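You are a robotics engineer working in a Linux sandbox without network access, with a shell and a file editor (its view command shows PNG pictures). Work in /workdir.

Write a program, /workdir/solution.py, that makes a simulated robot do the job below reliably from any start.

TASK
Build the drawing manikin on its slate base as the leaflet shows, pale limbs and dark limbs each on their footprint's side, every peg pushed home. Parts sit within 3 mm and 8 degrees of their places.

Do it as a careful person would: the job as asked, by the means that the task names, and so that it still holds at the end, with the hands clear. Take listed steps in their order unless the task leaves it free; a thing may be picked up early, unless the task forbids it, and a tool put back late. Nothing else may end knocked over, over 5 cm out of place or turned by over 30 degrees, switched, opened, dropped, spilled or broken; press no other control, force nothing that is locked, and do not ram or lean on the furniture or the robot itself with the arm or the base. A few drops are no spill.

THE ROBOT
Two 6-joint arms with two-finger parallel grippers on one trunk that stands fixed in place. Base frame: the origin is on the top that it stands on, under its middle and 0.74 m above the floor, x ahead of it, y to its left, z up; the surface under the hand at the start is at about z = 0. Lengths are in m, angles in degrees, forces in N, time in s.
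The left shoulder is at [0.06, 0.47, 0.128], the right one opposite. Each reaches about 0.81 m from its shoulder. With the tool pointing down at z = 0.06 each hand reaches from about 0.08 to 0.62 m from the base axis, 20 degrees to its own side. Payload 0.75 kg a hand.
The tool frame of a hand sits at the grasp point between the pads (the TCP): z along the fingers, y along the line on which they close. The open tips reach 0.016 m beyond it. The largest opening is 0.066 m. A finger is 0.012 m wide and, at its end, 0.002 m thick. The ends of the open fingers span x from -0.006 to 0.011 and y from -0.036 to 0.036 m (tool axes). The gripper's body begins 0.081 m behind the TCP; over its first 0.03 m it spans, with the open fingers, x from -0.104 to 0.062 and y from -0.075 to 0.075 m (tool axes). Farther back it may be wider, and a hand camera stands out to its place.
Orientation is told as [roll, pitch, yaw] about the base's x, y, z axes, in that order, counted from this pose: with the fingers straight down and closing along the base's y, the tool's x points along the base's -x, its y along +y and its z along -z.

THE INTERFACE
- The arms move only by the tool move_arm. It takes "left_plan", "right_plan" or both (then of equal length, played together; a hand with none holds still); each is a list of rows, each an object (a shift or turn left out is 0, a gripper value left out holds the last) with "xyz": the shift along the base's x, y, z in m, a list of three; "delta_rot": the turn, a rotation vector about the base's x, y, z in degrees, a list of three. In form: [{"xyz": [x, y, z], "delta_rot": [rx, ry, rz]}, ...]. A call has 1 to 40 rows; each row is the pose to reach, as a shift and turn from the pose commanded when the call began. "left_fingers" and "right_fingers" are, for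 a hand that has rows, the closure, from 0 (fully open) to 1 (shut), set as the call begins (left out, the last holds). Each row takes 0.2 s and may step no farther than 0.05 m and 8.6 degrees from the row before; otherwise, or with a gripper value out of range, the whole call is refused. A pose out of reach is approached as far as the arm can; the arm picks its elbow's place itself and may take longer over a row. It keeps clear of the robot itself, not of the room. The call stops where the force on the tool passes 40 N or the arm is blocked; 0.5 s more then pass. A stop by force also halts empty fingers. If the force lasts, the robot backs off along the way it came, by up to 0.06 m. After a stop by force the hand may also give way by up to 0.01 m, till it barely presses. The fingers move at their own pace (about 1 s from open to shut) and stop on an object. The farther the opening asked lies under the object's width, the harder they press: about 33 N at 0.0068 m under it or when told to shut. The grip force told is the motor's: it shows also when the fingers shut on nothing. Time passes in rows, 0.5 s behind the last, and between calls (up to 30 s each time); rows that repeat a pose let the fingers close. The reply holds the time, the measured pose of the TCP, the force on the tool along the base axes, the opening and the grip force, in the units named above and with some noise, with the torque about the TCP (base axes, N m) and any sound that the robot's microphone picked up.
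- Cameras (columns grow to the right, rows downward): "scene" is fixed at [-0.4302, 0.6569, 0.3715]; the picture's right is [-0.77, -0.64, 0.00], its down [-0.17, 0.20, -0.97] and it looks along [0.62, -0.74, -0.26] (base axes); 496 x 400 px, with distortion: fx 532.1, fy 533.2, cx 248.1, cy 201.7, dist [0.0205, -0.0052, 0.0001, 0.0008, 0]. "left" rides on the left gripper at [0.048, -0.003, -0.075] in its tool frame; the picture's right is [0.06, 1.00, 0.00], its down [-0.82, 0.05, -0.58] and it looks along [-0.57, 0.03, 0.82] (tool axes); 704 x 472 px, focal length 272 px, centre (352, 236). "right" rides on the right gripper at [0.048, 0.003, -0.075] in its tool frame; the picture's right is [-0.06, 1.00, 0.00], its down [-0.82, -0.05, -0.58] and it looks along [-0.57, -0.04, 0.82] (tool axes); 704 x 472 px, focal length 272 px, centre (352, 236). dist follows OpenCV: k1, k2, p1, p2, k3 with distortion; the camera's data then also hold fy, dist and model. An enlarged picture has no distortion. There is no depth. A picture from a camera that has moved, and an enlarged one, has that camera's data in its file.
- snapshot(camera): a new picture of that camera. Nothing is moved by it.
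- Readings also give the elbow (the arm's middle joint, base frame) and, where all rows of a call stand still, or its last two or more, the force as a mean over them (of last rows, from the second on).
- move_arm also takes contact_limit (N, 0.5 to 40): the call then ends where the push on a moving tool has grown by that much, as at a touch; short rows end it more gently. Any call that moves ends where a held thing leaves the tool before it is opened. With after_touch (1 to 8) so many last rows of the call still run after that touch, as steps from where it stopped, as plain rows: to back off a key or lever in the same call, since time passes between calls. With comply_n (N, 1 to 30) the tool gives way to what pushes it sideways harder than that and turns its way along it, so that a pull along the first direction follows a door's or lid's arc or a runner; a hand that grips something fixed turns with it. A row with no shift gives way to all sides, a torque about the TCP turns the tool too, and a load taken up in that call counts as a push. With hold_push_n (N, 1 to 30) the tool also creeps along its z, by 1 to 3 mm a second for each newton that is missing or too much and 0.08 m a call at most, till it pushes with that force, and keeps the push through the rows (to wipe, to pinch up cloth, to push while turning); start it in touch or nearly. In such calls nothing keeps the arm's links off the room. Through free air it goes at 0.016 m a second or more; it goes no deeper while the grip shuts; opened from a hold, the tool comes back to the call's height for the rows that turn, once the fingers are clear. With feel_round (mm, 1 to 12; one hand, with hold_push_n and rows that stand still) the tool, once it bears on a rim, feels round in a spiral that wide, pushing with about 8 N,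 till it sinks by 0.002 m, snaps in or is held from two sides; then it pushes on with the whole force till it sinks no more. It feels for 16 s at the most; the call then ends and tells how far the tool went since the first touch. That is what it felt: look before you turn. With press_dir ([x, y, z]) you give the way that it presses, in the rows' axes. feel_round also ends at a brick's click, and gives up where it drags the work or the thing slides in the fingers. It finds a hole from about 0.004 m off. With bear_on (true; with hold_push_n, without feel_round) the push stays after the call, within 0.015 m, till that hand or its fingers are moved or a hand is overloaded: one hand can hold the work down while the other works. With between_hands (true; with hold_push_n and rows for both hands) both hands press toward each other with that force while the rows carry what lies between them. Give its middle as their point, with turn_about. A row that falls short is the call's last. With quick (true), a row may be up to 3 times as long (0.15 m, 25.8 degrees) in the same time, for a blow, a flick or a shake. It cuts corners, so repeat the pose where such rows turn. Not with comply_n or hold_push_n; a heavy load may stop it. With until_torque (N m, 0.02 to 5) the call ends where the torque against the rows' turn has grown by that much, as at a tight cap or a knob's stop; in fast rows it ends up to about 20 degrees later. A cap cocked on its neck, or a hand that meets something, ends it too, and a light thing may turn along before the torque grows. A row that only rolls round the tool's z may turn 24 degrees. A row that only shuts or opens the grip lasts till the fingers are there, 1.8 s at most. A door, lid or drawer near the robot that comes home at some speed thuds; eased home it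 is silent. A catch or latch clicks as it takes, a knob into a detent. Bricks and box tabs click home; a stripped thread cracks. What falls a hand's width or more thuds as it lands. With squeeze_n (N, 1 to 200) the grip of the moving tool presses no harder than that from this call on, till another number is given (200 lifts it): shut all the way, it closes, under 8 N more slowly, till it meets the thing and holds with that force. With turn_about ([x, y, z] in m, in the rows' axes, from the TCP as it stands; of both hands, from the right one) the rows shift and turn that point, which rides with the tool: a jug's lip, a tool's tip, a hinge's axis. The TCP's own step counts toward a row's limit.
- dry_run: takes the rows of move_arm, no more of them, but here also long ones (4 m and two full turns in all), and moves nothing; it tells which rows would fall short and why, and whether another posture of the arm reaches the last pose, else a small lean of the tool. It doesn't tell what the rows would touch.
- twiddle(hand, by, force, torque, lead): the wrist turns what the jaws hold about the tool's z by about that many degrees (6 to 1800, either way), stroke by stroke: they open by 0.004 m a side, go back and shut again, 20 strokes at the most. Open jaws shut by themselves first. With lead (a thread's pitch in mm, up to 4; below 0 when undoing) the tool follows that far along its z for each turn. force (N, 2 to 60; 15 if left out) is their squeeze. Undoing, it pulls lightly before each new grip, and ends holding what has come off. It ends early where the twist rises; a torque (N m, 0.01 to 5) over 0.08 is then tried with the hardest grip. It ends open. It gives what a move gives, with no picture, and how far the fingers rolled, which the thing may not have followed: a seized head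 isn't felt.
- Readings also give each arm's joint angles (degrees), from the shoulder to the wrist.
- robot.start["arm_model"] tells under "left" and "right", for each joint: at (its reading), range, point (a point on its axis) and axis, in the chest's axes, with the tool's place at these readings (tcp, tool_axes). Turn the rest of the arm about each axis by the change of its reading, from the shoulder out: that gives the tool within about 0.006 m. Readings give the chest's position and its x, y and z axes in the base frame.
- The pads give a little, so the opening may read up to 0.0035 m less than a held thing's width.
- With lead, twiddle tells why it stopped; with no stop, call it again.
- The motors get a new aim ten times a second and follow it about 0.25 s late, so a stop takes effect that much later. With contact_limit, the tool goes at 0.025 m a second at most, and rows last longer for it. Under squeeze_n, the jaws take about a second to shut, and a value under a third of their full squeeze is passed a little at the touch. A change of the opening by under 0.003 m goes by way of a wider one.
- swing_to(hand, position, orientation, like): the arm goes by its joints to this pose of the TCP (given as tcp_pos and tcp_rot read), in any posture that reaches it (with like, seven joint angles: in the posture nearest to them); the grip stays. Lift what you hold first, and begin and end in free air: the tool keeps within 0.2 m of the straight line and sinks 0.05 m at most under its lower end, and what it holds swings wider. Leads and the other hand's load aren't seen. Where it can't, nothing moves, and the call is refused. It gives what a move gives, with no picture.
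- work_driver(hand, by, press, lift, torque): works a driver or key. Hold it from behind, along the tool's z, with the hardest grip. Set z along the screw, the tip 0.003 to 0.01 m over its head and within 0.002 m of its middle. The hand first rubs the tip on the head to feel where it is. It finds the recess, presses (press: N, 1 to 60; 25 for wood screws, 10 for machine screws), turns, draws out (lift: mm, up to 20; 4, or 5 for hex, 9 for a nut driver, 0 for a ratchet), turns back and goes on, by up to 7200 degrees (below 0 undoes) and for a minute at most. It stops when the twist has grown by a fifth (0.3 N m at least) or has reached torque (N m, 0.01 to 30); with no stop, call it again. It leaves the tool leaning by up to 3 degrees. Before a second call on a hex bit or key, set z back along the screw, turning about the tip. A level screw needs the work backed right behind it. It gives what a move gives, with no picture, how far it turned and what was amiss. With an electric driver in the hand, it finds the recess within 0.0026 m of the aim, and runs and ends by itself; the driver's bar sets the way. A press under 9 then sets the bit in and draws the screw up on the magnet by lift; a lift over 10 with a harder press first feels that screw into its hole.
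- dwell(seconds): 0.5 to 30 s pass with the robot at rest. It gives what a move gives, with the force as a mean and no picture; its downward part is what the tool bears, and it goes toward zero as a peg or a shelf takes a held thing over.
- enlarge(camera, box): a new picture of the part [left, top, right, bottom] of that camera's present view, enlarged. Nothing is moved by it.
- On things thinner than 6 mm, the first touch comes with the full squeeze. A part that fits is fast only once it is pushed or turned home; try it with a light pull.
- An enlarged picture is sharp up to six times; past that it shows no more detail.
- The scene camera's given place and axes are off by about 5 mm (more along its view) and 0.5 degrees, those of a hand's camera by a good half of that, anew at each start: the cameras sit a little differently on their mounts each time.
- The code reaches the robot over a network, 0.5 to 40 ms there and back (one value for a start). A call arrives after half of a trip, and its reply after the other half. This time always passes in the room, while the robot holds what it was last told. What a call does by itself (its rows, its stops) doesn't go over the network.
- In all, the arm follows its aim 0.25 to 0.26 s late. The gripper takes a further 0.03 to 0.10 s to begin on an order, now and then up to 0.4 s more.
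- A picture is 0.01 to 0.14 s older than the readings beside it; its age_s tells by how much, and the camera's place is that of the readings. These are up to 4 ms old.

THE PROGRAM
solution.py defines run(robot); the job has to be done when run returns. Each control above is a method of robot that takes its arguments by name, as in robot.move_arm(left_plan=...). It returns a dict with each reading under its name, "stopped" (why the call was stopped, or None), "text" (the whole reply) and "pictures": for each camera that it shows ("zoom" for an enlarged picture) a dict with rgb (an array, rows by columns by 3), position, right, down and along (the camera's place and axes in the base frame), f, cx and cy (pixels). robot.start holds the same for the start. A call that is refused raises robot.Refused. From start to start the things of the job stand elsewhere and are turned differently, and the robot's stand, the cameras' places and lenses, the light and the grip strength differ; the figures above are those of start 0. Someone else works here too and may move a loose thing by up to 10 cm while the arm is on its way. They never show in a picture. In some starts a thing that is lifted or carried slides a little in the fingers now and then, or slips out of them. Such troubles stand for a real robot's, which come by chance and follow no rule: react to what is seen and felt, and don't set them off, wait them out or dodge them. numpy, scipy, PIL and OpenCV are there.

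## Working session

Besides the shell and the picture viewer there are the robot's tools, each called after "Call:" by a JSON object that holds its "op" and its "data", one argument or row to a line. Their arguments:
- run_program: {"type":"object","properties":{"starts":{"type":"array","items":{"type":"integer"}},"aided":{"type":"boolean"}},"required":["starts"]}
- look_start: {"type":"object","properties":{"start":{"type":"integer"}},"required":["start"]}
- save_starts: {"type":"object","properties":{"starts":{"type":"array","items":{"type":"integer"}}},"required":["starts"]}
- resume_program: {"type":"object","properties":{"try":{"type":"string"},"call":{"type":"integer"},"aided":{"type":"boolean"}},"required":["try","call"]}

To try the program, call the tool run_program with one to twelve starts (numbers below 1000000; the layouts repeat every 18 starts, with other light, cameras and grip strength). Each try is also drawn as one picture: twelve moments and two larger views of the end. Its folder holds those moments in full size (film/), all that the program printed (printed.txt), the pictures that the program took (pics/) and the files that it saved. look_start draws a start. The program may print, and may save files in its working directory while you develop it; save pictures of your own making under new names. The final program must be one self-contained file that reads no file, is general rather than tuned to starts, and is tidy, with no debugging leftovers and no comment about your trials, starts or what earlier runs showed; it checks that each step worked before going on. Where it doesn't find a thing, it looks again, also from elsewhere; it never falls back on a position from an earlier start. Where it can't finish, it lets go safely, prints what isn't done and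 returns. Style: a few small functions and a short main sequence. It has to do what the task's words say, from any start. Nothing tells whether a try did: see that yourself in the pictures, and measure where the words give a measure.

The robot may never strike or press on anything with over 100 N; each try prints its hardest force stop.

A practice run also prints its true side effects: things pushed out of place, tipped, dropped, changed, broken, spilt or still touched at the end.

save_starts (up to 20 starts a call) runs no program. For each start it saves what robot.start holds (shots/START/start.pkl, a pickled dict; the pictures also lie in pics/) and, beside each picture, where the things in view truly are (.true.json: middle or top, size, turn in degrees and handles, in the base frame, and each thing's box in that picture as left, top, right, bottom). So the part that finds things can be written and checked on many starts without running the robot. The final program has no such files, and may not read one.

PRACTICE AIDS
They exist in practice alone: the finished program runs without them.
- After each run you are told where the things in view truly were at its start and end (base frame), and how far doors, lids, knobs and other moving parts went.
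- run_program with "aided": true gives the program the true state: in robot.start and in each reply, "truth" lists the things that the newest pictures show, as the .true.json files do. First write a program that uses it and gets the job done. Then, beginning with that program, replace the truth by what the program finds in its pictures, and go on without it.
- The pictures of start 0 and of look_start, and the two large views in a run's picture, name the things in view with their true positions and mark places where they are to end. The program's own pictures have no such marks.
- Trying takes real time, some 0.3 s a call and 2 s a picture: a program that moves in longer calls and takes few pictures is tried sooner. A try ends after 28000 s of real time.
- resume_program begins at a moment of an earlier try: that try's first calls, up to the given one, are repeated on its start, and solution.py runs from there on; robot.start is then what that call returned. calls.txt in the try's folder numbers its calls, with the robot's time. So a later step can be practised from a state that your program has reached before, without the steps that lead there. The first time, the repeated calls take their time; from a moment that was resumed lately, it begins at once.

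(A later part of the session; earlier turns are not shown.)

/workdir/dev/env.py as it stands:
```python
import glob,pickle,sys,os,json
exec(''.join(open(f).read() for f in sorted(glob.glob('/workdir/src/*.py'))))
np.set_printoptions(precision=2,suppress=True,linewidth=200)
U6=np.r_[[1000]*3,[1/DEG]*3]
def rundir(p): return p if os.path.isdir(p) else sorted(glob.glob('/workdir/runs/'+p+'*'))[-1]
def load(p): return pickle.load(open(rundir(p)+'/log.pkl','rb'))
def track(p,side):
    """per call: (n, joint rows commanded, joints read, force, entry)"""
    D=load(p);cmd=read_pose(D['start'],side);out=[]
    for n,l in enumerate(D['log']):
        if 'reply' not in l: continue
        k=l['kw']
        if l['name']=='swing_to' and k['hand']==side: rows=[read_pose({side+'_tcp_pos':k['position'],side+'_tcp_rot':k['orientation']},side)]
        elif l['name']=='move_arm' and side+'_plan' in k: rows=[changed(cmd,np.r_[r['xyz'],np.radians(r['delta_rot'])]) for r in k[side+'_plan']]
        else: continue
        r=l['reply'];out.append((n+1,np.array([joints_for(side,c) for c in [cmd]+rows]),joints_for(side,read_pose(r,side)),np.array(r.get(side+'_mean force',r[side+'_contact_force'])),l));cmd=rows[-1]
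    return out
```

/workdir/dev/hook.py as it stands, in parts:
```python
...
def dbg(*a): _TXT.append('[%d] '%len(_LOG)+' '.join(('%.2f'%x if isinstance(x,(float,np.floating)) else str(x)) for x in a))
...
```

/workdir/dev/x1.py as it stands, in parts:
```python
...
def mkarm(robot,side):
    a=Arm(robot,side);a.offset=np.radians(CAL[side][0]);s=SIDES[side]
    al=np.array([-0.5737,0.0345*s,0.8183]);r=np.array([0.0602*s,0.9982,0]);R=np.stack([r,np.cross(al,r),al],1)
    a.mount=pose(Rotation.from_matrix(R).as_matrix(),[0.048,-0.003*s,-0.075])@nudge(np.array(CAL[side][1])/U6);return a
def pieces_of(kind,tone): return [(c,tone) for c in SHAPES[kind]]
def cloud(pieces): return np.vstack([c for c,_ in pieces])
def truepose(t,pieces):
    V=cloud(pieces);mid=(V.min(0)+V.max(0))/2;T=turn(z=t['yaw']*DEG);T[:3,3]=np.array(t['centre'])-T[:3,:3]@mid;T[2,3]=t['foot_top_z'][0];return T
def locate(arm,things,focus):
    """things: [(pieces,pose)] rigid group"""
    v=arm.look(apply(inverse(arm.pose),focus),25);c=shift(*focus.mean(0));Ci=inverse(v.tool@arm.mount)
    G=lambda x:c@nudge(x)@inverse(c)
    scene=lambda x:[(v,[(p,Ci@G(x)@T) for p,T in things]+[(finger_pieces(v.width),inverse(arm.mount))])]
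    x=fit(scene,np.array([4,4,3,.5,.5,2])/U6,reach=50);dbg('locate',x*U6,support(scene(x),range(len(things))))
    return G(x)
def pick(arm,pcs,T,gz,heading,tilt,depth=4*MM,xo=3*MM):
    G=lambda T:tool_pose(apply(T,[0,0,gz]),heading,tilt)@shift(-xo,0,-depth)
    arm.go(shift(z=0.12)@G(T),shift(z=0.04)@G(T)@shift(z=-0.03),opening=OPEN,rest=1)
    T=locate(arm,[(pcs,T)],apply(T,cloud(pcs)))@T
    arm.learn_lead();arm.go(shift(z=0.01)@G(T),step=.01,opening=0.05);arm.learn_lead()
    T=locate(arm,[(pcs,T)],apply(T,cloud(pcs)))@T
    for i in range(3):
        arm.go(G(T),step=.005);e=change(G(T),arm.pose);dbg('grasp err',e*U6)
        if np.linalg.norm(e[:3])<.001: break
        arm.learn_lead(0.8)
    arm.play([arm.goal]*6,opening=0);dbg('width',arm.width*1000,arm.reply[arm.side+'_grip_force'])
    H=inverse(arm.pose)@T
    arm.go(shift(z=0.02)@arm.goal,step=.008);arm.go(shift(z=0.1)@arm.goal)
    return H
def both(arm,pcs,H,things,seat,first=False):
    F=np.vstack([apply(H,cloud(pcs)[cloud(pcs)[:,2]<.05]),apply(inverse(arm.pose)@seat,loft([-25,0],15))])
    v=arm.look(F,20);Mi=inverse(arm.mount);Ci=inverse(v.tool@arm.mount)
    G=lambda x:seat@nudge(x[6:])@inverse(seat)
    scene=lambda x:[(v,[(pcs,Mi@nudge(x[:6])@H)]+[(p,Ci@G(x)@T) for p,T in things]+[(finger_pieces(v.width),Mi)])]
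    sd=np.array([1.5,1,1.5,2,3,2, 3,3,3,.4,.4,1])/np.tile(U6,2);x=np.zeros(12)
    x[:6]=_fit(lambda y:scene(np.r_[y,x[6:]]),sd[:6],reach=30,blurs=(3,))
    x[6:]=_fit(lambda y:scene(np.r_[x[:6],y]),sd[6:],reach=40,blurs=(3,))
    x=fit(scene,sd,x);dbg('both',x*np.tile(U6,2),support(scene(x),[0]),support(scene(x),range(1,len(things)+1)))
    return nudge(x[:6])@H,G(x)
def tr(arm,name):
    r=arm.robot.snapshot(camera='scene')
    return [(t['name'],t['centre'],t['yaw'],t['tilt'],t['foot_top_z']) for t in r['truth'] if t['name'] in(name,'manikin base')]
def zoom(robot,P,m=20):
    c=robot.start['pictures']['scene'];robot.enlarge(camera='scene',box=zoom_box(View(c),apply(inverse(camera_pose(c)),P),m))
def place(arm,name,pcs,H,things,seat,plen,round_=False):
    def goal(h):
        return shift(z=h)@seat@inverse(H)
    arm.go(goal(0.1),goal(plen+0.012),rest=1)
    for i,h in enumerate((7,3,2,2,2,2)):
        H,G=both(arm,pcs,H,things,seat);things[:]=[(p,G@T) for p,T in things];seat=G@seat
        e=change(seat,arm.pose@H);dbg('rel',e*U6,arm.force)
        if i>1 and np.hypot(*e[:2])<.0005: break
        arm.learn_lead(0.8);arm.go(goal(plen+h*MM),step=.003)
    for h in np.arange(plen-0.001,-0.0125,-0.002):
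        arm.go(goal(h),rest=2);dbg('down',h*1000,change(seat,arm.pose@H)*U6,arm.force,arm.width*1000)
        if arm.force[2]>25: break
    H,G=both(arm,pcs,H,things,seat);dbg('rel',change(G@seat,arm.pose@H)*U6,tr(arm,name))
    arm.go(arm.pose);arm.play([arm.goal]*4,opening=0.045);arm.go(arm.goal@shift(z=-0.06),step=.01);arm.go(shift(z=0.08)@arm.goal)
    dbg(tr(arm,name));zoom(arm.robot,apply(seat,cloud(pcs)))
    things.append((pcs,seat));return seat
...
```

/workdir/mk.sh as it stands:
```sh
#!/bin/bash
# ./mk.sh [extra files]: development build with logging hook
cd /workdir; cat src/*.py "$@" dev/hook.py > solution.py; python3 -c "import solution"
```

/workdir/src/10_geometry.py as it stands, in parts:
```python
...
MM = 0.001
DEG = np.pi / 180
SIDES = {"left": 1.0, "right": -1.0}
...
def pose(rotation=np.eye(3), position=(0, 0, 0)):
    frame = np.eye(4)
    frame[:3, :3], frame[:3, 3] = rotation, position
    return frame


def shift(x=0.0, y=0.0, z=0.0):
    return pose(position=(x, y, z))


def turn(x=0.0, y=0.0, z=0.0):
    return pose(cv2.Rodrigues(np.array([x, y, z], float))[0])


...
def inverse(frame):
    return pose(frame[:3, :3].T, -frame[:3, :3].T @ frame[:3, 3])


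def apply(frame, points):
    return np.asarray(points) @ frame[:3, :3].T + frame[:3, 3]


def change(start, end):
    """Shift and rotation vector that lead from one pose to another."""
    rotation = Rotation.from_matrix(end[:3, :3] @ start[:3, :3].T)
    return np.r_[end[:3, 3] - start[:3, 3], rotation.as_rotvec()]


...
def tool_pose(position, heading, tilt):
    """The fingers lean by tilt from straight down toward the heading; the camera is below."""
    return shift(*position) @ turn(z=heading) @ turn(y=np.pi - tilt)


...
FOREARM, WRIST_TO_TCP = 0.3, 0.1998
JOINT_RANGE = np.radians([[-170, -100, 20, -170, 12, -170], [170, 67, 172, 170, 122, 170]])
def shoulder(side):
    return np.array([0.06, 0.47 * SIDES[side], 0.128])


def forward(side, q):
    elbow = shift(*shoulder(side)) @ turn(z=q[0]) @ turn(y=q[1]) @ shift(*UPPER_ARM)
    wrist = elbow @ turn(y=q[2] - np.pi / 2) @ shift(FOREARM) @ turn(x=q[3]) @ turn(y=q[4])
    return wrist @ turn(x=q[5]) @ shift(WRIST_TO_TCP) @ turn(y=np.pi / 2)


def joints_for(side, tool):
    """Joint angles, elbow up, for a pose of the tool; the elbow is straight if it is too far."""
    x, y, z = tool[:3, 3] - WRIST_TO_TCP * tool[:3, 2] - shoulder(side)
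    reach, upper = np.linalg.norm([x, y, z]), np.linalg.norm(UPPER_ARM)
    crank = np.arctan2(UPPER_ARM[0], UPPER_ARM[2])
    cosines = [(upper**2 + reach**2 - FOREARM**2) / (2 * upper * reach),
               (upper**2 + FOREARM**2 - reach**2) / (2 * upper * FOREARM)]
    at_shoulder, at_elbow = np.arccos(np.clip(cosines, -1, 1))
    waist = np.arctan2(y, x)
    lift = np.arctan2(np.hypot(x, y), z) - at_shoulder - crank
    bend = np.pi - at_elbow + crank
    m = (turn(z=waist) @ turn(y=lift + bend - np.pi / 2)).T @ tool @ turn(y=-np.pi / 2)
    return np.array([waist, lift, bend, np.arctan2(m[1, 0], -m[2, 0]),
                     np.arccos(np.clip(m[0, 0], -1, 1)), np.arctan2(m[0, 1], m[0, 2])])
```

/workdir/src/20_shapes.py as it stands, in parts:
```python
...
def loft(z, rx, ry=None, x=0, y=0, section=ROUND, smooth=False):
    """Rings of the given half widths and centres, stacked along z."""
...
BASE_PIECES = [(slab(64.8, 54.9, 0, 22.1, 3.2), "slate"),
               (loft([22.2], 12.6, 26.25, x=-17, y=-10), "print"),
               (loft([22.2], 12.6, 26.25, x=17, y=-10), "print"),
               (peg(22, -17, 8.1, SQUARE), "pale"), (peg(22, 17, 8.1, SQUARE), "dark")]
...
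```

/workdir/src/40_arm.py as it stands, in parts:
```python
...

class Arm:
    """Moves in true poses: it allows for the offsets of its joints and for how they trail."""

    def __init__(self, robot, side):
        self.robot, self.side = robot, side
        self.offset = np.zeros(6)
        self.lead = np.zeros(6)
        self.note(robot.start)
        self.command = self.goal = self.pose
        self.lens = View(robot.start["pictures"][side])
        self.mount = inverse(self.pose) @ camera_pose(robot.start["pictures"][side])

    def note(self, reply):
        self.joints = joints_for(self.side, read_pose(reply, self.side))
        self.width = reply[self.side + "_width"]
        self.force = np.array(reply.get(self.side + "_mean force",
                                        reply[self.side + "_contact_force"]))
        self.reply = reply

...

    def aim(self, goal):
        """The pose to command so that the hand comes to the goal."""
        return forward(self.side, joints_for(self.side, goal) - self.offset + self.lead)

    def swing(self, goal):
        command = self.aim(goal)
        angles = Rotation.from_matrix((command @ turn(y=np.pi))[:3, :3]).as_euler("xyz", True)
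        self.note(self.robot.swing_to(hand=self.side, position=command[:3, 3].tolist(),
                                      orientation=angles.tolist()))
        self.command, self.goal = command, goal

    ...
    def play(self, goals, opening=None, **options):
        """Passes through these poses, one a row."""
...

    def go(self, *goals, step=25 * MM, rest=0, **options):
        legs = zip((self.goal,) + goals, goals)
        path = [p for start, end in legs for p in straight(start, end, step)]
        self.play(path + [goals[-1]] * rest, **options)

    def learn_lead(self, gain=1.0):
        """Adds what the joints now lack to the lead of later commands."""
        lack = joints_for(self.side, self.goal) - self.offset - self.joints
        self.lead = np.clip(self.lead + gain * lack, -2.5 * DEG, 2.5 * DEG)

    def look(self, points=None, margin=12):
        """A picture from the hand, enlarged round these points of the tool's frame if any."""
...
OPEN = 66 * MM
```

```bash
cd /workdir && cat > dev/x2.py <<'E'
def run(robot):
    rng=np.random.default_rng(1)
    for side,s in SIDES.items():
        arm=Arm(robot,side);arm.swing(tool_pose([0.2,0.25*s,0.3],-70*DEG*s,20*DEG))
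        for i in range(12):
            p=[rng.uniform(.12,.22),s*rng.uniform(0.03,.3),rng.uniform(.17,.36)]
            g=tool_pose(p,(-75+rng.uniform(-25,25))*DEG*s,(rng.uniform(0,30)+(p[2]-.17)*120)*DEG)
            q=joints_for(side,g)
            if ((q<JOINT_RANGE[0]+.1)|(q>JOINT_RANGE[1]-.1)).any(): continue
            arm.go(g)
            for k in range(4):
                d=rng.choice([-1,1],6)*rng.uniform(.6,1.5,6)*DEG;n=rng.integers(2,6)
                arm.play([forward(side,q+d*(j+1)/n) for j in range(n)]);q=q+d
        arm.swing(tool_pose([0.3,0.4*s,0.3],0,0))
E
./mk.sh dev/x2.py
```

```text
(no output)
```

Call:
{"op": "run_program", "data": {
  "starts": [1,2,3,9],
  "aided": true
}}

```text
start 1: the program ran to its end; ended at 166 s after 124 calls; force stops 0; side effects: none; picture: runs/013_start1/film.png
truly, at the start (base frame, m): manikin base middle [0.157, -0.002, 0.015], turned -104.0 degrees; pale manikin upper arm middle [0.129, 0.211, 0.022], turned 95.0 degrees; pale manikin forearm middle [0.19, 0.142, 0.042], turned -85.0 degrees; pale manikin hand middle [0.074, 0.205, 0.028], turned -85.0 degrees; dark manikin upper arm middle [0.12, -0.265, 0.022], turned -94.0 degrees; dark manikin forearm middle [0.18, -0.196, 0.042], turned -94.0 degrees; dark manikin hand middle [0.065, -0.259, 0.028], turned 86.0 degrees; manikin pelvis middle [0.228, 0.286, 0.039], turned -85.0 degrees; pale manikin foot middle [0.07, 0.138, 0.027], turned -85.0 degrees; pale manikin shin middle [0.199, 0.208, 0.051], turned -85.0 degrees; pale manikin thigh middle [0.254, 0.152, 0.053], turned -85.0 degrees; dark manikin foot middle [0.06, -0.192, 0.027], turned -94.0 degrees; dark manikin shin middle [0.19, -0.262, 0.051], turned -94.0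 degrees; dark manikin thigh middle [0.244, -0.205, 0.053], turned -94.0 degrees; manikin chest middle [0.219, -0.339, 0.045], turned -4.0 degrees; manikin neck middle [0.068, 0.278, 0.023], turned -85.0 degrees
truly, at the end (base frame, m): manikin base middle [0.157, -0.002, 0.015], turned -104.0 degrees; pale manikin upper arm middle [0.129, 0.211, 0.022], turned 95.0 degrees; pale manikin forearm middle [0.19, 0.142, 0.042], turned -85.0 degrees; pale manikin hand middle [0.074, 0.205, 0.028], turned -85.0 degrees; dark manikin upper arm middle [0.12, -0.265, 0.022], turned -94.0 degrees; dark manikin forearm middle [0.18, -0.196, 0.042], turned -94.0 degrees; dark manikin hand middle [0.065, -0.259, 0.028], turned 86.0 degrees; manikin pelvis middle [0.228, 0.286, 0.039], turned -85.0 degrees; pale manikin foot middle [0.07, 0.138, 0.027], turned -85.0 degrees; pale manikin shin middle [0.199, 0.208, 0.051], turned -85.0 degrees; pale manikin thigh middle [0.254, 0.152, 0.053], turned -85.0 degrees; dark manikin foot middle [0.06, -0.192, 0.027], turned -94.0 degrees; dark manikin shin middle [0.19, -0.262, 0.051], turned -94.0 degrees; dark manikin thigh middle [0.244, -0.205, 0.053], turned -94.0 degrees; manikin chest middle [0.219, -0.339, 0.045], turned -4.0 degrees; manikin neck middle [0.068, 0.278, 0.023], turned -85.0 degrees

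start 2: the program ran to its end; ended at 172 s after 124 calls; force stops 0; side effects: none; picture: runs/013_start2/film.png
truly, at the start (base frame, m): manikin base middle [0.158, -0.058, 0.015], turned -89.0 degrees; pale manikin upper arm middle [0.127, 0.187, 0.022], turned 99.0 degrees; pale manikin forearm middle [0.192, 0.122, 0.042], turned -81.0 degrees; pale manikin hand middle [0.073, 0.176, 0.028], turned -81.0 degrees; dark manikin upper arm middle [0.119, -0.273, 0.022], turned -94.0 degrees; dark manikin forearm middle [0.179, -0.204, 0.042], turned -94.0 degrees; dark manikin hand middle [0.064, -0.267, 0.028], turned 86.0 degrees; manikin pelvis middle [0.22, 0.268, 0.039], turned -81.0 degrees; pale manikin foot middle [0.073, 0.109, 0.027], turned -81.0 degrees; pale manikin shin middle [0.197, 0.189, 0.051], turned -81.0 degrees; pale manikin thigh middle [0.256, 0.137, 0.053], turned -81.0 degrees; dark manikin foot middle [0.059, -0.199, 0.027], turned -94.0 degrees; dark manikin shin middle [0.189, -0.27, 0.051], turned -94.0 degrees; dark manikin thigh middle [0.244, -0.214, 0.053], turned -94.0 degrees; manikin chest middle [0.218, -0.347, 0.045], turned -4.0 degrees; manikin neck middle [0.062, 0.249, 0.023], turned -81.0 degrees
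truly, at the end (base frame, m): manikin base middle [0.158, -0.058, 0.015], turned -89.0 degrees; pale manikin upper arm middle [0.127, 0.187, 0.022], turned 99.0 degrees; pale manikin forearm middle [0.192, 0.122, 0.042], turned -81.0 degrees; pale manikin hand middle [0.073, 0.176, 0.028], turned -81.0 degrees; dark manikin upper arm middle [0.119, -0.273, 0.022], turned -94.0 degrees; dark manikin forearm middle [0.179, -0.204, 0.042], turned -94.0 degrees; dark manikin hand middle [0.064, -0.267, 0.028], turned 86.0 degrees; manikin pelvis middle [0.22, 0.268, 0.039], turned -81.0 degrees; pale manikin foot middle [0.073, 0.109, 0.027], turned -81.0 degrees; pale manikin shin middle [0.197, 0.189, 0.051], turned -81.0 degrees; pale manikin thigh middle [0.256, 0.137, 0.053], turned -81.0 degrees; dark manikin foot middle [0.059, -0.199, 0.027], turned -94.0 degrees; dark manikin shin middle [0.189, -0.27, 0.051], turned -94.0 degrees; dark manikin thigh middle [0.244, -0.214, 0.053], turned -94.0 degrees; manikin chest middle [0.218, -0.347, 0.045], turned -4.0 degrees; manikin neck middle [0.062, 0.249, 0.023], turned -81.0 degrees

start 3: the program ran to its end; ended at 169 s after 124 calls; force stops 0; side effects: none; picture: runs/013_start3/film.png
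truly, at the start (base frame, m): manikin base middle [0.173, 0.023, 0.015], turned -101.0 degrees; pale manikin upper arm middle [0.103, 0.235, 0.022], turned 97.0 degrees; pale manikin forearm middle [0.166, 0.168, 0.042], turned -83.0 degrees; pale manikin hand middle [0.048, 0.226, 0.028], turned -83.0 degrees; dark manikin upper arm middle [0.115, -0.263, 0.022], turned -91.0 degrees; dark manikin forearm middle [0.171, -0.19, 0.042], turned -91.0 degrees; dark manikin hand middle [0.06, -0.261, 0.028], turned 89.0 degrees; manikin pelvis middle [0.199, 0.313, 0.039], turned -83.0 degrees; pale manikin foot middle [0.046, 0.159, 0.027], turned -83.0 degrees; pale manikin shin middle [0.173, 0.234, 0.051], turned -83.0 degrees; pale manikin thigh middle [0.23, 0.181, 0.053], turned -83.0 degrees; dark manikin foot middle [0.051, -0.194, 0.027], turned -91.0 degrees; dark manikin shin middle [0.185, -0.256, 0.051], turned -91.0 degrees; dark manikin thigh middle [0.236, -0.196, 0.053], turned -91.0 degrees; manikin chest middle [0.219, -0.331, 0.045], turned -1.0 degrees; manikin neck middle [0.04, 0.299, 0.023], turned -83.0 degrees
truly, at the end (base frame, m): manikin base middle [0.173, 0.023, 0.015], turned -101.0 degrees; pale manikin upper arm middle [0.103, 0.235, 0.022], turned 97.0 degrees; pale manikin forearm middle [0.166, 0.168, 0.042], turned -83.0 degrees; pale manikin hand middle [0.048, 0.226, 0.028], turned -83.0 degrees; dark manikin upper arm middle [0.115, -0.263, 0.022], turned -91.0 degrees; dark manikin forearm middle [0.171, -0.19, 0.042], turned -91.0 degrees; dark manikin hand middle [0.06, -0.261, 0.028], turned 89.0 degrees; manikin pelvis middle [0.199, 0.313, 0.039], turned -83.0 degrees; pale manikin foot middle [0.046, 0.159,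 0.027], turned -83.0 degrees; pale manikin shin middle [0.173, 0.234, 0.051], turned -83.0 degrees; pale manikin thigh middle [0.23, 0.181, 0.053], turned -83.0 degrees; dark manikin foot middle [0.051, -0.194, 0.027], turned -91.0 degrees; dark manikin shin middle [0.185, -0.256, 0.051], turned -91.0 degrees; dark manikin thigh middle [0.236, -0.196, 0.053], turned -91.0 degrees; manikin chest middle [0.219, -0.331, 0.045], turned -1.0 degrees; manikin neck middle [0.04, 0.299, 0.023], turned -83.0 degrees

start 9: the program ran to its end; ended at 166 s after 124 calls; force stops 0; side effects: none; picture: runs/013_start9/film.png
truly, at the start (base frame, m): manikin base middle [0.154, 0.066, 0.015], turned -99.0 degrees; pale manikin upper arm middle [0.116, 0.267, 0.022], turned 90.0 degrees; pale manikin forearm middle [0.171, 0.193, 0.042], turned -90.0 degrees; pale manikin hand middle [0.061, 0.265, 0.028], turned -90.0 degrees; dark manikin upper arm middle [0.107, -0.186, 0.022], turned -93.0 degrees; dark manikin forearm middle [0.166, -0.116, 0.042], turned -93.0 degrees; dark manikin hand middle [0.052, -0.181, 0.028], turned 87.0 degrees; manikin pelvis middle [0.221, 0.333, 0.039], turned -90.0 degrees; pale manikin foot middle [0.051, 0.198, 0.027], turned -90.0 degrees; pale manikin shin middle [0.186, 0.258, 0.051], turned -90.0 degrees; pale manikin thigh middle [0.236, 0.198, 0.053], turned -90.0 degrees; dark manikin foot middle [0.045, -0.114, 0.027], turned -93.0 degrees; dark manikin shin middle [0.177, -0.181, 0.051], turned -93.0 degrees; dark manikin thigh middle [0.23, -0.124, 0.053], turned -93.0 degrees; manikin chest middle [0.208, -0.258, 0.045], turned -3.0 degrees; manikin neck middle [0.061, 0.338, 0.023], turned -90.0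 degrees
truly, at the end (base frame, m): manikin base middle [0.154, 0.066, 0.015], turned -99.0 degrees; pale manikin upper arm middle [0.116, 0.267, 0.022], turned 90.0 degrees; pale manikin forearm middle [0.171, 0.193, 0.042], turned -90.0 degrees; pale manikin hand middle [0.061, 0.265, 0.028], turned -90.0 degrees; dark manikin upper arm middle [0.107, -0.186, 0.022], turned -93.0 degrees; dark manikin forearm middle [0.166, -0.116, 0.042], turned -93.0 degrees; dark manikin hand middle [0.052, -0.181, 0.028], turned 87.0 degrees; manikin pelvis middle [0.221, 0.333, 0.039], turned -90.0 degrees; pale manikin foot middle [0.051, 0.198, 0.027], turned -90.0 degrees; pale manikin shin middle [0.186, 0.258, 0.051], turned -90.0 degrees; pale manikin thigh middle [0.236, 0.198, 0.053], turned -90.0 degrees; dark manikin foot middle [0.045, -0.114, 0.027], turned -93.0 degrees; dark manikin shin middle [0.177, -0.181, 0.051], turned -93.0 degrees; dark manikin thigh middle [0.23, -0.124, 0.053], turned -93.0 degrees; manikin chest middle [0.208, -0.258, 0.045], turned -3.0 degrees; manikin neck middle [0.061, 0.338, 0.023], turned -90.0 degrees
```

```bash
cd /workdir; tail -n 2 runs/013*/dbg.txt; cat > /tmp/t.py <<'E'
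exec(open('/workdir/dev/env.py').read())
import glob
rows=[]
for r in sorted(glob.glob('runs/013*')):
  for side in SIDES:
    T=track(r,side);prev=None;A=[]
    for n,c,q,f,l in T:
        if prev is not None and l['name']=='move_arm' and np.abs(c[-1]-c[0]).max()<2*DEG:
            tool=forward(side,q);w=tool[:3,3]-WRIST_TO_TCP*tool[:3,2]-shoulder(side);rw=np.hypot(*w[:2])
            A.append(np.r_[(q-prev)/DEG,(c[-1]-q)/DEG,rw,np.sin(q[1]+q[2])])
        prev=q
    A=np.array(A);rows.append(A)
    P=np.array([A[A[:,j]>.25,6+j].mean() for j in range(6)]);M=np.array([A[A[:,j]<-.25,6+j].mean() for j in range(6)])
    print(r[-7:],side[0],len(A),'centre',(P+M)/2,'band',(P-M)/2,'sd',np.array([A[A[:,j]>.25,6+j].std() for j in range(6)]))
A=np.vstack(rows)
for j in(1,2):
  for s in(1,-1):
    m=s*A[:,j]>.25;X=np.c_[np.ones(m.sum()),A[m,12]];c=np.linalg.lstsq(X,A[m,6+j],rcond=None)[0];print(j,s,c,(A[m,6+j]-X@c).std())
E
python3 /tmp/t.py
```

```text
==> runs/013_start1/dbg.txt <==
[124] real 103.27 cpu 1.41

==> runs/013_start2/dbg.txt <==
[124] real 108.16 cpu 1.36

==> runs/013_start3/dbg.txt <==
[124] real 106.83 cpu 1.30

==> runs/013_start9/dbg.txt <==
[124] real 105.37 cpu 1.40
_start1 l 48 centre [-0.02 -0.52 -0.42 -0.05 -0.06  0.02] band [0.16 0.4  0.41 0.19 0.22 0.14] sd [0.19 0.14 0.14 0.17 0.13 0.16]
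_start1 r 48 centre [ 0.02 -0.5  -0.58 -0.02 -0.05  0.  ] band [0.18 0.4  0.34 0.15 0.22 0.1 ] sd [0.17 0.09 0.12 0.13 0.18 0.24]
_start2 l 48 centre [-0.01 -0.51 -0.43 -0.   -0.11 -0.02] band [0.14 0.42 0.4  0.19 0.19 0.14] sd [0.15 0.14 0.14 0.22 0.16 0.22]
_start2 r 48 centre [ 0.03 -0.42 -0.62  0.02  0.02  0.03] band [0.17 0.39 0.45 0.15 0.2  0.12] sd [0.14 0.12 0.13 0.17 0.18 0.26]
_start3 l 48 centre [ 0.01 -0.6  -0.45  0.06 -0.08 -0.04] band [0.14 0.49 0.4  0.17 0.16 0.2 ] sd [0.17 0.19 0.2  0.23 0.19 0.29]
_start3 r 48 centre [ 0.01 -0.52 -0.57  0.02 -0.02 -0.05] band [0.13 0.44 0.33 0.18 0.21 0.11] sd [0.17 0.16 0.19 0.25 0.19 0.28]
_start9 l 48 centre [ 0.02 -0.51 -0.42  0.03 -0.07 -0.01] band [0.11 0.41 0.37 0.13 0.18 0.12] sd [0.15 0.14 0.16 0.23 0.19 0.29]
_start9 r 48 centre [-0.   -0.46 -0.57  0.1  -0.03 -0.03] band [0.15 0.43 0.36 0.19 0.18 0.16] sd [0.13 0.17 0.17 0.2  0.2  0.24]
1 1 [ 0.19 -0.97] 0.13134174496086393
1 -1 [ 0.18 -4.55] 0.14418714390605966
2 1 [ 0.04 -0.59] 0.18009884624844585
2 -1 [-0.97  0.23] 0.19917135540640124
```

```bash
cd /workdir
python3 - <<'E'
s=open('src/40_arm.py').read()
s=s.replace('''class Arm:''','''def trailing(q, way):
    """By how much joints at these angles stay behind their aim, by the way that they move."""
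    out = 0.306 * np.sin(q[1] + 11.2 * DEG) + FOREARM * np.sin(q[1] + q[2])
    sag = np.array([0, 0.19 - 2.76 * out, -0.5, 0, -0.05, 0])
    friction = np.array([0.17, 1.79 * out, 0.41, 0.22, 0.22, 0.2])
    return (sag + way * friction) * DEG


class Arm:''')
s=s.replace('''        self.lead = np.zeros(6)
''','''        self.lead, self.way = np.zeros(6), np.zeros(6)
''')
a=s.index('    def aim(self, goal):');b=s.index('    def go(self')
s=s[:a]+'''    def aims(self, goals):
        """The poses to command so that the hand passes through the goals."""
        before, commands = self.joints, []
        for goal in goals:
            q = joints_for(self.side, goal) - self.offset
            moves = np.abs(q - before) > 0.04 * DEG
            self.way = np.where(moves, np.sign(q - before), self.way)
            before = np.where(moves, q, before)
            commands.append(forward(self.side, q + trailing(q, self.way) + self.lead))
        return commands

    def swing(self, goal):
        command, = self.aims([goal])
        angles = Rotation.from_matrix((command @ turn(y=np.pi))[:3, :3]).as_euler("xyz", True)
        self.note(self.robot.swing_to(hand=self.side, position=command[:3, 3].tolist(),
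                                      orientation=angles.tolist()))
        self.command, self.goal = command, goal

    def send(self, commands, opening=None, **options):
        if opening is not None:
            options[self.side + "_fingers"] = float(np.clip(1 - opening / OPEN, 0, 1))
        for first in range(0, len(commands), 40):
            batch = commands[first:first + 40]
            steps = [change(self.command, command) for command in batch]
            rows = [{"xyz": s[:3].tolist(), "delta_rot": np.degrees(s[3:]).tolist()} for s in steps]
            self.note(self.robot.move_arm(**{self.side + "_plan": rows}, **options))
            self.command = batch[-1]

    def play(self, goals, **options):
        """Passes through these poses, one a row."""
        self.send(self.aims(goals), **options)
        self.goal = goals[-1]

'''+s[b:]
open('src/40_arm.py','w').write(s)
s=open('src/10_geometry.py').read()
s=s.replace('''def joints_for(''','''def jacobian(side, q, held=np.eye(4)):
    """How a frame that rides on the tool shifts and turns with each joint."""
    here = forward(side, q) @ held
    return np.stack([change(here, forward(side, q + d) @ held) for d in 1e-4 * np.eye(6)], 1) / 1e-4


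def joints_for(''')
open('src/10_geometry.py','w').write(s)
s=open('dev/x1.py').read()
a=s.index('def pick(');b=s.index('def both(');c=s.index('def place(')
open('dev/xlib.py','w').write(s[:a]+s[b:c])
E
cat > dev/x3.py <<'E'
STIFF=np.array([170,170,150,80,80,40.])
def pick(arm,pcs,T,gz,heading,tilt,depth=4*MM,xo=3*MM):
    G=lambda T:tool_pose(apply(T,[0,0,gz]),heading,tilt)@shift(-xo,0,-depth)
    arm.lead*=0
    arm.go(shift(z=0.12)@G(T),shift(z=0.04)@G(T)@shift(z=-0.03),opening=OPEN,rest=1)
    T=locate(arm,[(pcs,T)],apply(T,cloud(pcs)))@T
    arm.go(shift(z=0.01)@G(T),step=.01,opening=0.05)
    T=locate(arm,[(pcs,T)],apply(T,cloud(pcs)))@T
    for i in range(3):
        arm.go(G(T),step=.005);e=change(G(T),arm.pose);dbg('grasp err',e*U6)
        if np.linalg.norm(e[:3])<.001: break
        arm.learn_lead(0.5)
    arm.send([arm.command]*6,opening=0);dbg('width',arm.width*1000,arm.reply[arm.side+'_grip_force'])
    H=inverse(arm.pose)@T;arm.lead*=0;g=arm.pose
    for h in(3,6,10,20): arm.go(shift(z=h*MM)@g,step=.008);dbg('lift',h,change(T,arm.pose@H)*U6,arm.force,[t['centre'] for t in arm.reply['truth'] if t['name']=='pale manikin hand'])
    arm.go(shift(z=0.04)@arm.goal@shift(z=-.03));arm.look(apply(inverse(arm.pose)@T,loft([0,10],15)))
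    arm.go(shift(z=0.08)@arm.goal)
    return H
def descend(arm,H,seat,top,start,off=np.zeros(2),stop=4*MM):
    h=start;arm.lead*=0
    for i in range(14):
        h-=1.5*MM
        arm.play([shift(*off,h)@seat@inverse(H)]);e=change(seat,arm.pose@H);dbg('down',h*1000,e*U6,arm.force,arm.lead/DEG)
        if e[2]<top-stop: return True
        if e[2]-h>4*MM: return False
        if e[2]>top+.5*MM: arm.learn_lead(0.4)
def push(arm,H,seat):
    for F in(3,5,7,9,12,15,20):
        g=seat@inverse(H);q=joints_for(arm.side,g)-arm.offset;J=jacobian(arm.side,q+arm.offset,H)
        arm.lead=-J[2]*F/STIFF
        arm.go(g,step=.004,rest=1);dbg('push',F,change(seat,arm.pose@H)*U6,arm.force)
        if arm.reply.get('heard'): break
    arm.lead*=0
def place(arm,name,pcs,H,things,seat,plen,tests=()):
    def goal(h,off=(0,0)): return shift(*off,h)@seat@inverse(H)
    arm.go(goal(0.1),goal(plen+0.015),rest=1)
    for off in list(tests)+[(0,0)]*3:
        off=np.array(off)*MM
        H,G=both(arm,pcs,H,things,seat);things[:]=[(p,G@T) for p,T in things];seat=G@seat
        arm.go(goal(plen+7*MM,off),step=.003);dbg('--- off',off*1000)
        ok=descend(arm,H,seat,plen,plen+7*MM,off);dbg('ok',ok)
        if ok and not off.any(): break
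        arm.lead*=0;arm.go(shift(z=.008)@arm.pose,goal(plen+.02,off),goal(plen+.012,off),step=.005)
    push(arm,H,seat)
    H,G=both(arm,pcs,H,things,seat);dbg('rel',change(G@seat,arm.pose@H)*U6,tr(arm,name))
    arm.way*=0;arm.play([arm.pose]*2);dbg('relaxed',change(G@seat,arm.pose@H)*U6,arm.force)
    arm.send([arm.command]*4,opening=0.045);dbg('open',change(G@seat,arm.pose@H)*U6,arm.force);arm.go(arm.goal@shift(z=-0.06),step=.01);arm.go(shift(z=0.08)@arm.goal)
    dbg(tr(arm,name));zoom(arm.robot,apply(seat,cloud(pcs)))
    things.append((pcs,seat));return seat
def run(robot):
    th={t['name']:t for t in robot.start['truth']}
    arm=mkarm(robot,'left');arm.swing(tool_pose([0.12,0.22,0.2],-90*DEG,20*DEG))
    B=truepose(th['manikin base'],BASE_PIECES);things=[(BASE_PIECES,B)];seat=B@shift(-.017,0,.022)
    for kind,gz,tilt,plen,up,dp in(('foot',20,10,8,26,12),('shin',43,30,10.5,74,6),('thigh',45,30,10.5,78,6)):
        pcs=pieces_of(kind,'pale');name='pale manikin '+kind;dbg('=====',name)
        H=pick(arm,pcs,truepose(th[name],pcs),gz*MM,-90*DEG,tilt*DEG,dp*MM)
        tests=[(r*np.cos(a),r*np.sin(a)) for r in(1.3,2.2) for a in np.arange(4)*np.pi/2] if kind!='thigh' else []
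        seat=place(arm,name,pcs,H,things,seat,plen*MM,tests)@shift(z=up*MM)
E
./mk.sh dev/xlib.py dev/x3.py
```

```text
(no output)
```

Call:
{"op": "run_program", "data": {
  "starts": [9],
  "aided": true
}}

```text
start 9: the program ran to its end; ended at 247 s after 280 calls; force stops 0; side effects: none; picture: runs/014_start9/film.png
truly, at the start (base frame, m): manikin base middle [0.154, 0.066, 0.015], turned -99.0 degrees; pale manikin upper arm middle [0.116, 0.267, 0.022], turned 90.0 degrees; pale manikin forearm middle [0.171, 0.193, 0.042], turned -90.0 degrees; pale manikin hand middle [0.061, 0.265, 0.028], turned -90.0 degrees; dark manikin upper arm middle [0.107, -0.186, 0.022], turned -93.0 degrees; dark manikin forearm middle [0.166, -0.116, 0.042], turned -93.0 degrees; dark manikin hand middle [0.052, -0.181, 0.028], turned 87.0 degrees; manikin pelvis middle [0.221, 0.333, 0.039], turned -90.0 degrees; pale manikin foot middle [0.051, 0.198, 0.027], turned -90.0 degrees; pale manikin shin middle [0.186, 0.258, 0.051], turned -90.0 degrees; pale manikin thigh middle [0.236, 0.198, 0.053], turned -90.0 degrees; dark manikin foot middle [0.045, -0.114, 0.027], turned -93.0 degrees; dark manikin shin middle [0.177, -0.181, 0.051], turned -93.0 degrees; dark manikin thigh middle [0.23, -0.124, 0.053], turned -93.0 degrees; manikin chest middle [0.208, -0.258, 0.045], turned -3.0 degrees; manikin neck middle [0.061, 0.338, 0.023], turned -90.0 degrees
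truly, at the end (base frame, m): manikin base middle [0.154, 0.067, 0.015], turned -99.0 degrees; pale manikin upper arm middle [0.116, 0.267, 0.022], turned 90.0 degrees; pale manikin forearm middle [0.171, 0.193, 0.042], turned -90.0 degrees; pale manikin hand middle [0.061, 0.265, 0.028], turned -90.0 degrees; dark manikin upper arm middle [0.107, -0.186, 0.022], turned -93.0 degrees; dark manikin forearm middle [0.166, -0.116, 0.042], turned -93.0 degrees; dark manikin hand middle [0.052, -0.181, 0.028], turned 87.0 degrees; manikin pelvis middle [0.22, 0.333, 0.039], turned -90.0 degrees; pale manikin foot middle [0.147, 0.085, 0.04], turned -99.0 degrees; pale manikin shin middle [0.157, 0.083, 0.09], turned -98.0 degrees; pale manikin thigh middle [0.157, 0.083, 0.167], turned -96.0 degrees; dark manikin foot middle [0.045, -0.114, 0.027], turned -93.0 degrees; dark manikin shin middle [0.177, -0.181, 0.051], turned -93.0 degrees; dark manikin thigh middle [0.23, -0.124, 0.053], turned -93.0 degrees; manikin chest middle [0.208, -0.258, 0.045], turned -3.0 degrees; manikin neck middle [0.06, 0.338, 0.023], turned -90.0 degrees
```

```bash
cd /workdir && f=$(ls -d runs/* | tail -1)/dbg.txt; grep -v -e down -e both -e '--- off' -e ' ok ' $f | cut -c1-170; python3 - $f <<'E'
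import sys,re
cur=[]
for l in open(sys.argv[1]):
    if '--- off' in l: cur=[];off=l.split('off')[1].strip()
    if ' down ' in l: cur.append([float(x) for x in re.findall(r'\[([^\]]*)\]',l)[1].split()][:3])
    if ' ok ' in l: print(off,l.split()[-1],' '.join('(%.1f %.1f|%.1f)'%tuple(c) for c in cur[1:]))
E
```

```text
[1] ===== pale manikin foot
[3] locate [ 4.93  2.16  1.67 -0.02 -0.13  0.37] 0.90
[5] locate [ 0.22 -0.55 -0.52 -0.22 -0.05 -0.02] 0.88
[6] grasp err [-0.24 -1.33  0.38 -0.01  0.06  0.38]
[7] grasp err [-0.29  0.46 -0.21 -0.22  0.03 -0.31]
[8] width 15.10 33.70
[9] lift 3 [-0.15 -0.73  3.08  0.1   0.01 -0.01] [ 0.3 -0.6 -8.5] [[0.061, 0.265, 0.028]]
[10] lift 6 [-0.05 -0.92  6.16  0.1  -0.08 -0.11] [ 0.  -1.7 -9. ] [[0.061, 0.265, 0.028]]
[11] lift 10 [ 0.01 -0.71 10.34  0.1  -0.07 -0.12] [-0.9 -1.  -7.6] [[0.061, 0.265, 0.028]]
[12] lift 20 [-0.01 -0.77 20.79  0.1  -0.05 -0.05] [-0.2 -1.7 -8.9] [[0.061, 0.265, 0.028]]
[116] NOTE move_arm {'heard': 'snap'}
[116] push 3 [0.58 0.82 0.41 0.03 0.   0.09] [ 0.4  2.7 17.5]
[118] rel [ 0.11  0.3   0.54 -0.44 -0.06 -0.04] [('manikin base', [0.154, 0.067, 0.015], -99.0, 0, [0.0, 0.03]), ('pale manikin foot', [0.147, 0.085, 0.04], -99.0, 0, [0.
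[119] relaxed [ 0.01  0.3   0.54 -0.44 -0.06 -0.04] [-2.   6.  -2.8]
[120] open [ 0.01  0.3   0.54 -0.44 -0.06 -0.04] [ 0.79 -1.27  0.81]
[123] [('manikin base', [0.154, 0.067, 0.015], -99.0, 0, [0.0, 0.03]), ('pale manikin foot', [0.147, 0.085, 0.04], -99.0, 0, [0.022, 0.059])]
[124] ===== pale manikin shin
[126] locate [ 3.04 -0.96 -0.44  0.06  0.22 -0.17] 0.89
[128] locate [-0.07  0.19  0.5   0.07 -0.05 -0.57] 0.83
[129] grasp err [ 1.37  1.73  0.33  0.19 -0.17  0.34]
[130] grasp err [-0.31  0.07  0.11 -0.09 -0.17 -0.15]
[131] width 20.90 33.10
[132] lift 3 [-0.36  0.81  3.55  0.24  0.19  0.08] [ 0.   0.8 -6.6] [[0.061, 0.265, 0.028]]
[133] lift 6 [ 0.49  0.65  6.25  0.28 -0.32  0.16] [ 0.4 -0.7 -7.7] [[0.061, 0.265, 0.028]]
[134] lift 10 [ 1.01  0.32  9.79  0.26 -0.32 -0.16] [ 0.4 -2.4 -7.8] [[0.061, 0.265, 0.028]]
[135] lift 20 [ 1.82  0.89 19.7   0.35 -0.1   0.2 ] [-0.3 -1.4 -8.6] [[0.061, 0.265, 0.028]]
[239] NOTE move_arm {'heard': 'snap'}
[239] push 3 [ 0.29 -0.56 -0.04 -0.28  0.13  0.02] [ 1.6  1.5 10.5]
[241] rel [ 0.14  1.6  -0.13  3.03 -0.5   0.36] [('manikin base', [0.154, 0.067, 0.015], -99.0, 0, [0.0, 0.03]), ('pale manikin shin', [0.157, 0.083, 0.09], -98.0, 0, [0.
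[242] relaxed [ 0.14  1.5  -0.13  3.03 -0.5   0.26] [-3.8  4.7  2.2]
[243] open [ 0.02  0.92  0.12  2.75 -0.55  0.03] [ 0.35 -0.81  1.32]
[246] [('manikin base', [0.154, 0.067, 0.015], -99.0, 0, [0.0, 0.03]), ('pale manikin shin', [0.157, 0.083, 0.09], -98.0, 0, [0.048, 0.133])]
[247] ===== pale manikin thigh
[249] locate [ 2.38 -0.2   0.7  -0.21  0.18 -0.56] 0.90
[251] locate [ 0.56 -0.21  0.41  0.32  0.   -0.62] 0.89
[252] grasp err [ 0.59  0.29 -0.12  0.32 -0.21 -0.11]
[253] width 25.90 32.80
[254] lift 3 [-0.06  0.08  2.23  0.07  0.01 -0.01] [-0.9 -0.3 -7. ] [[0.061, 0.265, 0.028]]
[255] lift 6 [-0.12 -0.01  4.66  0.05  0.01 -0.12] [ 0.6 -1.9 -8.7] [[0.061, 0.265, 0.028]]
[256] lift 10 [ 0.3   0.16  8.6   0.02  0.03 -0.13] [-0.4 -2.4 -8.1] [[0.061, 0.265, 0.028]]
[257] lift 20 [ 0.48  0.35 18.9  -0.07  0.06 -0.27] [-0.3 -2.  -8.4] [[0.061, 0.265, 0.028]]
[272] NOTE move_arm {'heard': 'snap'}
[272] push 3 [ 0.46  0.51 -0.56 -0.07  0.04 -0.03] [ 1.9 -3.4 12.6]
[274] rel [-0.06 -0.3  -0.12 -0.34  0.03 -0.37] [('manikin base', [0.154, 0.067, 0.015], -99.0, 0, [0.0, 0.03]), ('pale manikin thigh', [0.157, 0.084, 0.167], -96.0, 0, [
[275] relaxed [-0.17 -0.4  -0.12 -0.34  0.03 -0.37] [ 1.1 -4.  -0.8]
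[276] open [-0.17 -0.4  -0.02 -0.34  0.03 -0.37] [ 0.33 -0.34 -0.28]
[279] [('manikin base', [0.154, 0.067, 0.015], -99.0, 0, [0.0, 0.03]), ('pale manikin thigh', [0.157, 0.083, 0.167], -96.0, 0, [0.122, 0.211])]
[280] real 237.85 cpu 11.04
[1.3 0. ] False (0.6 -0.5|12.4) (2.1 0.7|10.7) (1.8 0.7|8.5) (1.9 -0.3|8.3) (1.9 -0.6|8.2) (1.8 -1.8|8.3) (1.9 -2.4|8.2)
[0.  1.3] True (-0.4 0.8|11.9) (0.1 1.6|10.0) (-0.1 1.3|8.7) (-0.2 0.3|8.1) (0.1 0.5|6.3) (0.2 0.6|5.3) (0.2 0.8|3.2)
[-1.3  0. ] True (-1.0 -0.7|11.9) (-1.3 -0.4|10.8) (-1.1 -0.8|9.7) (-0.7 -0.3|8.0) (-0.6 -0.5|7.7) (-0.3 -1.5|6.8) (-0.3 -0.8|4.9) (-0.1 -0.9|2.9)
[-0.  -1.3] True (0.0 -0.8|11.6) (-0.9 -0.6|9.4) (-0.4 -1.0|9.1) (0.2 -0.9|7.9) (0.6 -1.3|7.5) (0.4 -1.6|7.2) (0.0 -1.1|3.0)
[2.2 0. ] False (1.9 -0.3|12.3) (1.7 0.3|10.1) (2.6 -1.4|8.7) (3.1 -1.5|8.6) (3.3 -1.6|8.6) (3.4 -2.0|8.5) (3.5 -2.7|8.4)
[0.  2.2] True (1.5 0.6|12.6) (0.1 2.5|9.3) (0.7 1.4|9.5) (0.6 1.8|8.1) (0.3 1.6|7.9) (-0.0 1.2|7.5) (-0.0 0.5|5.4) (-0.3 0.6|3.8)
[-2.2  0. ] False (-2.2 -0.2|12.5) (-1.4 0.6|9.8) (-1.7 -1.6|9.2) (-1.9 -1.6|8.6) (-1.9 -1.9|8.8) (-1.6 -2.2|8.6)
[-0.  -2.2] False (-0.7 -2.5|11.1) (0.4 -2.5|10.0) (0.1 -1.3|9.1) (-0.2 -2.2|8.4) (-0.1 -2.9|8.3) (0.3 -3.8|8.2) (0.4 -4.3|8.2)
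[0. 0.] True (-0.6 0.6|11.0) (0.6 0.1|9.8) (0.8 0.1|9.4) (0.1 -0.3|7.4) (0.6 0.2|5.8) (0.8 0.2|4.4) (0.7 0.2|3.2)
[1.3 0. ] True (2.2 0.3|13.9) (1.0 -0.3|13.2) (1.3 -0.2|10.8) (1.2 -0.3|9.8) (1.1 -1.0|9.5) (0.9 -1.0|9.2) (0.4 -0.9|6.6) (0.4 -0.1|3.6)
[0.  1.3] True (-0.8 1.4|13.3) (0.5 2.3|11.9) (-0.2 1.7|11.1) (-0.3 1.1|10.7) (0.6 0.5|8.8) (0.3 0.7|6.4)
[-1.3  0. ] False (-1.8 0.5|13.7) (-2.0 0.5|13.4) (0.1 0.6|11.9) (-1.9 -0.5|10.0) (-1.8 -0.5|9.9) (-1.7 -1.6|9.9) (-1.4 -3.3|9.8)
[-0.  -1.3] False (0.0 -0.3|13.6) (1.2 -1.6|13.8) (-0.1 -1.6|12.2) (-0.1 -1.0|10.1) (-0.2 -2.2|9.8) (-0.0 -3.2|9.7) (0.1 -3.1|9.7)
[2.2 0. ] False (2.5 0.3|14.1) (2.1 0.2|12.7) (2.0 0.1|11.2) (2.1 0.1|9.7) (2.3 -0.9|9.8) (2.3 -1.5|9.8) (2.6 -2.4|9.6)
[0.  2.2] True (0.2 2.9|13.7) (0.7 2.0|12.8) (0.3 2.4|10.4) (0.3 2.2|9.8) (-0.0 2.0|9.1) (0.3 1.6|7.5) (0.3 1.6|6.6) (0.1 1.8|4.6)
[-2.2  0. ] False (-2.5 0.0|13.8) (-1.9 0.6|12.3) (-2.5 0.1|10.8) (-2.2 -0.7|10.6) (-2.2 -1.0|10.5) (-2.1 -1.6|10.3) (-1.9 -2.2|10.1)
[-0.  -2.2] False (-0.2 -2.1|14.2) (-0.1 -1.4|12.5) (0.1 -2.0|10.3) (0.1 -2.1|10.2) (-0.1 -3.4|10.3) (0.1 -4.4|10.1) (0.1 -5.7|9.8)
[0. 0.] True (0.3 0.7|13.7) (0.7 -0.2|12.5) (1.0 0.1|11.6) (0.2 -0.2|10.1) (-0.0 -0.0|9.8) (-0.1 -0.8|9.2) (-0.3 -0.4|5.2)
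[0. 0.] True (-0.3 0.7|14.1) (0.2 0.5|12.8) (0.9 0.5|11.4) (-0.2 0.0|9.4) (-0.5 -0.1|8.8) (-0.0 -0.3|6.9) (0.3 -0.1|5.4)
```

```bash
cd /workdir
python3 dev/ov.py 014 3 0.66 p14 p137 p259 240 273 p280
```

```text
(no output)
```

View /tmp/a.png

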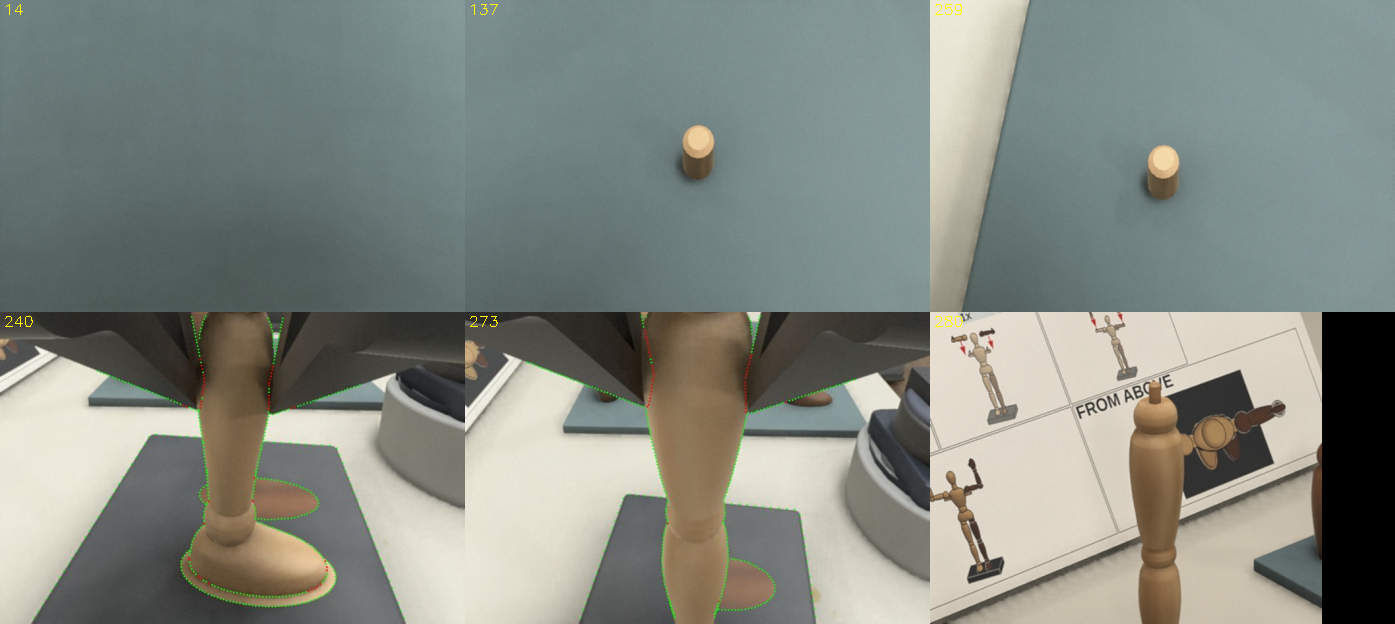

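```bash
cd /workdir && cat > dev/x4.py <<'E'
def run(robot):
    for side,s in SIDES.items():
        arm=Arm(robot,side)
        for i,(x,y,z,h,t) in enumerate([(.17,.12,.27,-80,5),(.14,.16,.27,-80,-8),(.14,.28,.27,-70,-8),(.12,.2,.27,0,-5),(.2,.24,.27,0,-5),(.16,.3,.24,-80,12)]):
            g=tool_pose([x,y*s,z],h*s*DEG,t*DEG)
            arm.swing(g) if i==0 else arm.go(g,rest=1)
            dbg(joints_for(side,g)/DEG,change(g,arm.pose)*U6)
            arm.look()
    robot.snapshot(camera='scene')
E
./mk.sh dev/x4.py
```

```text
(no output)
```

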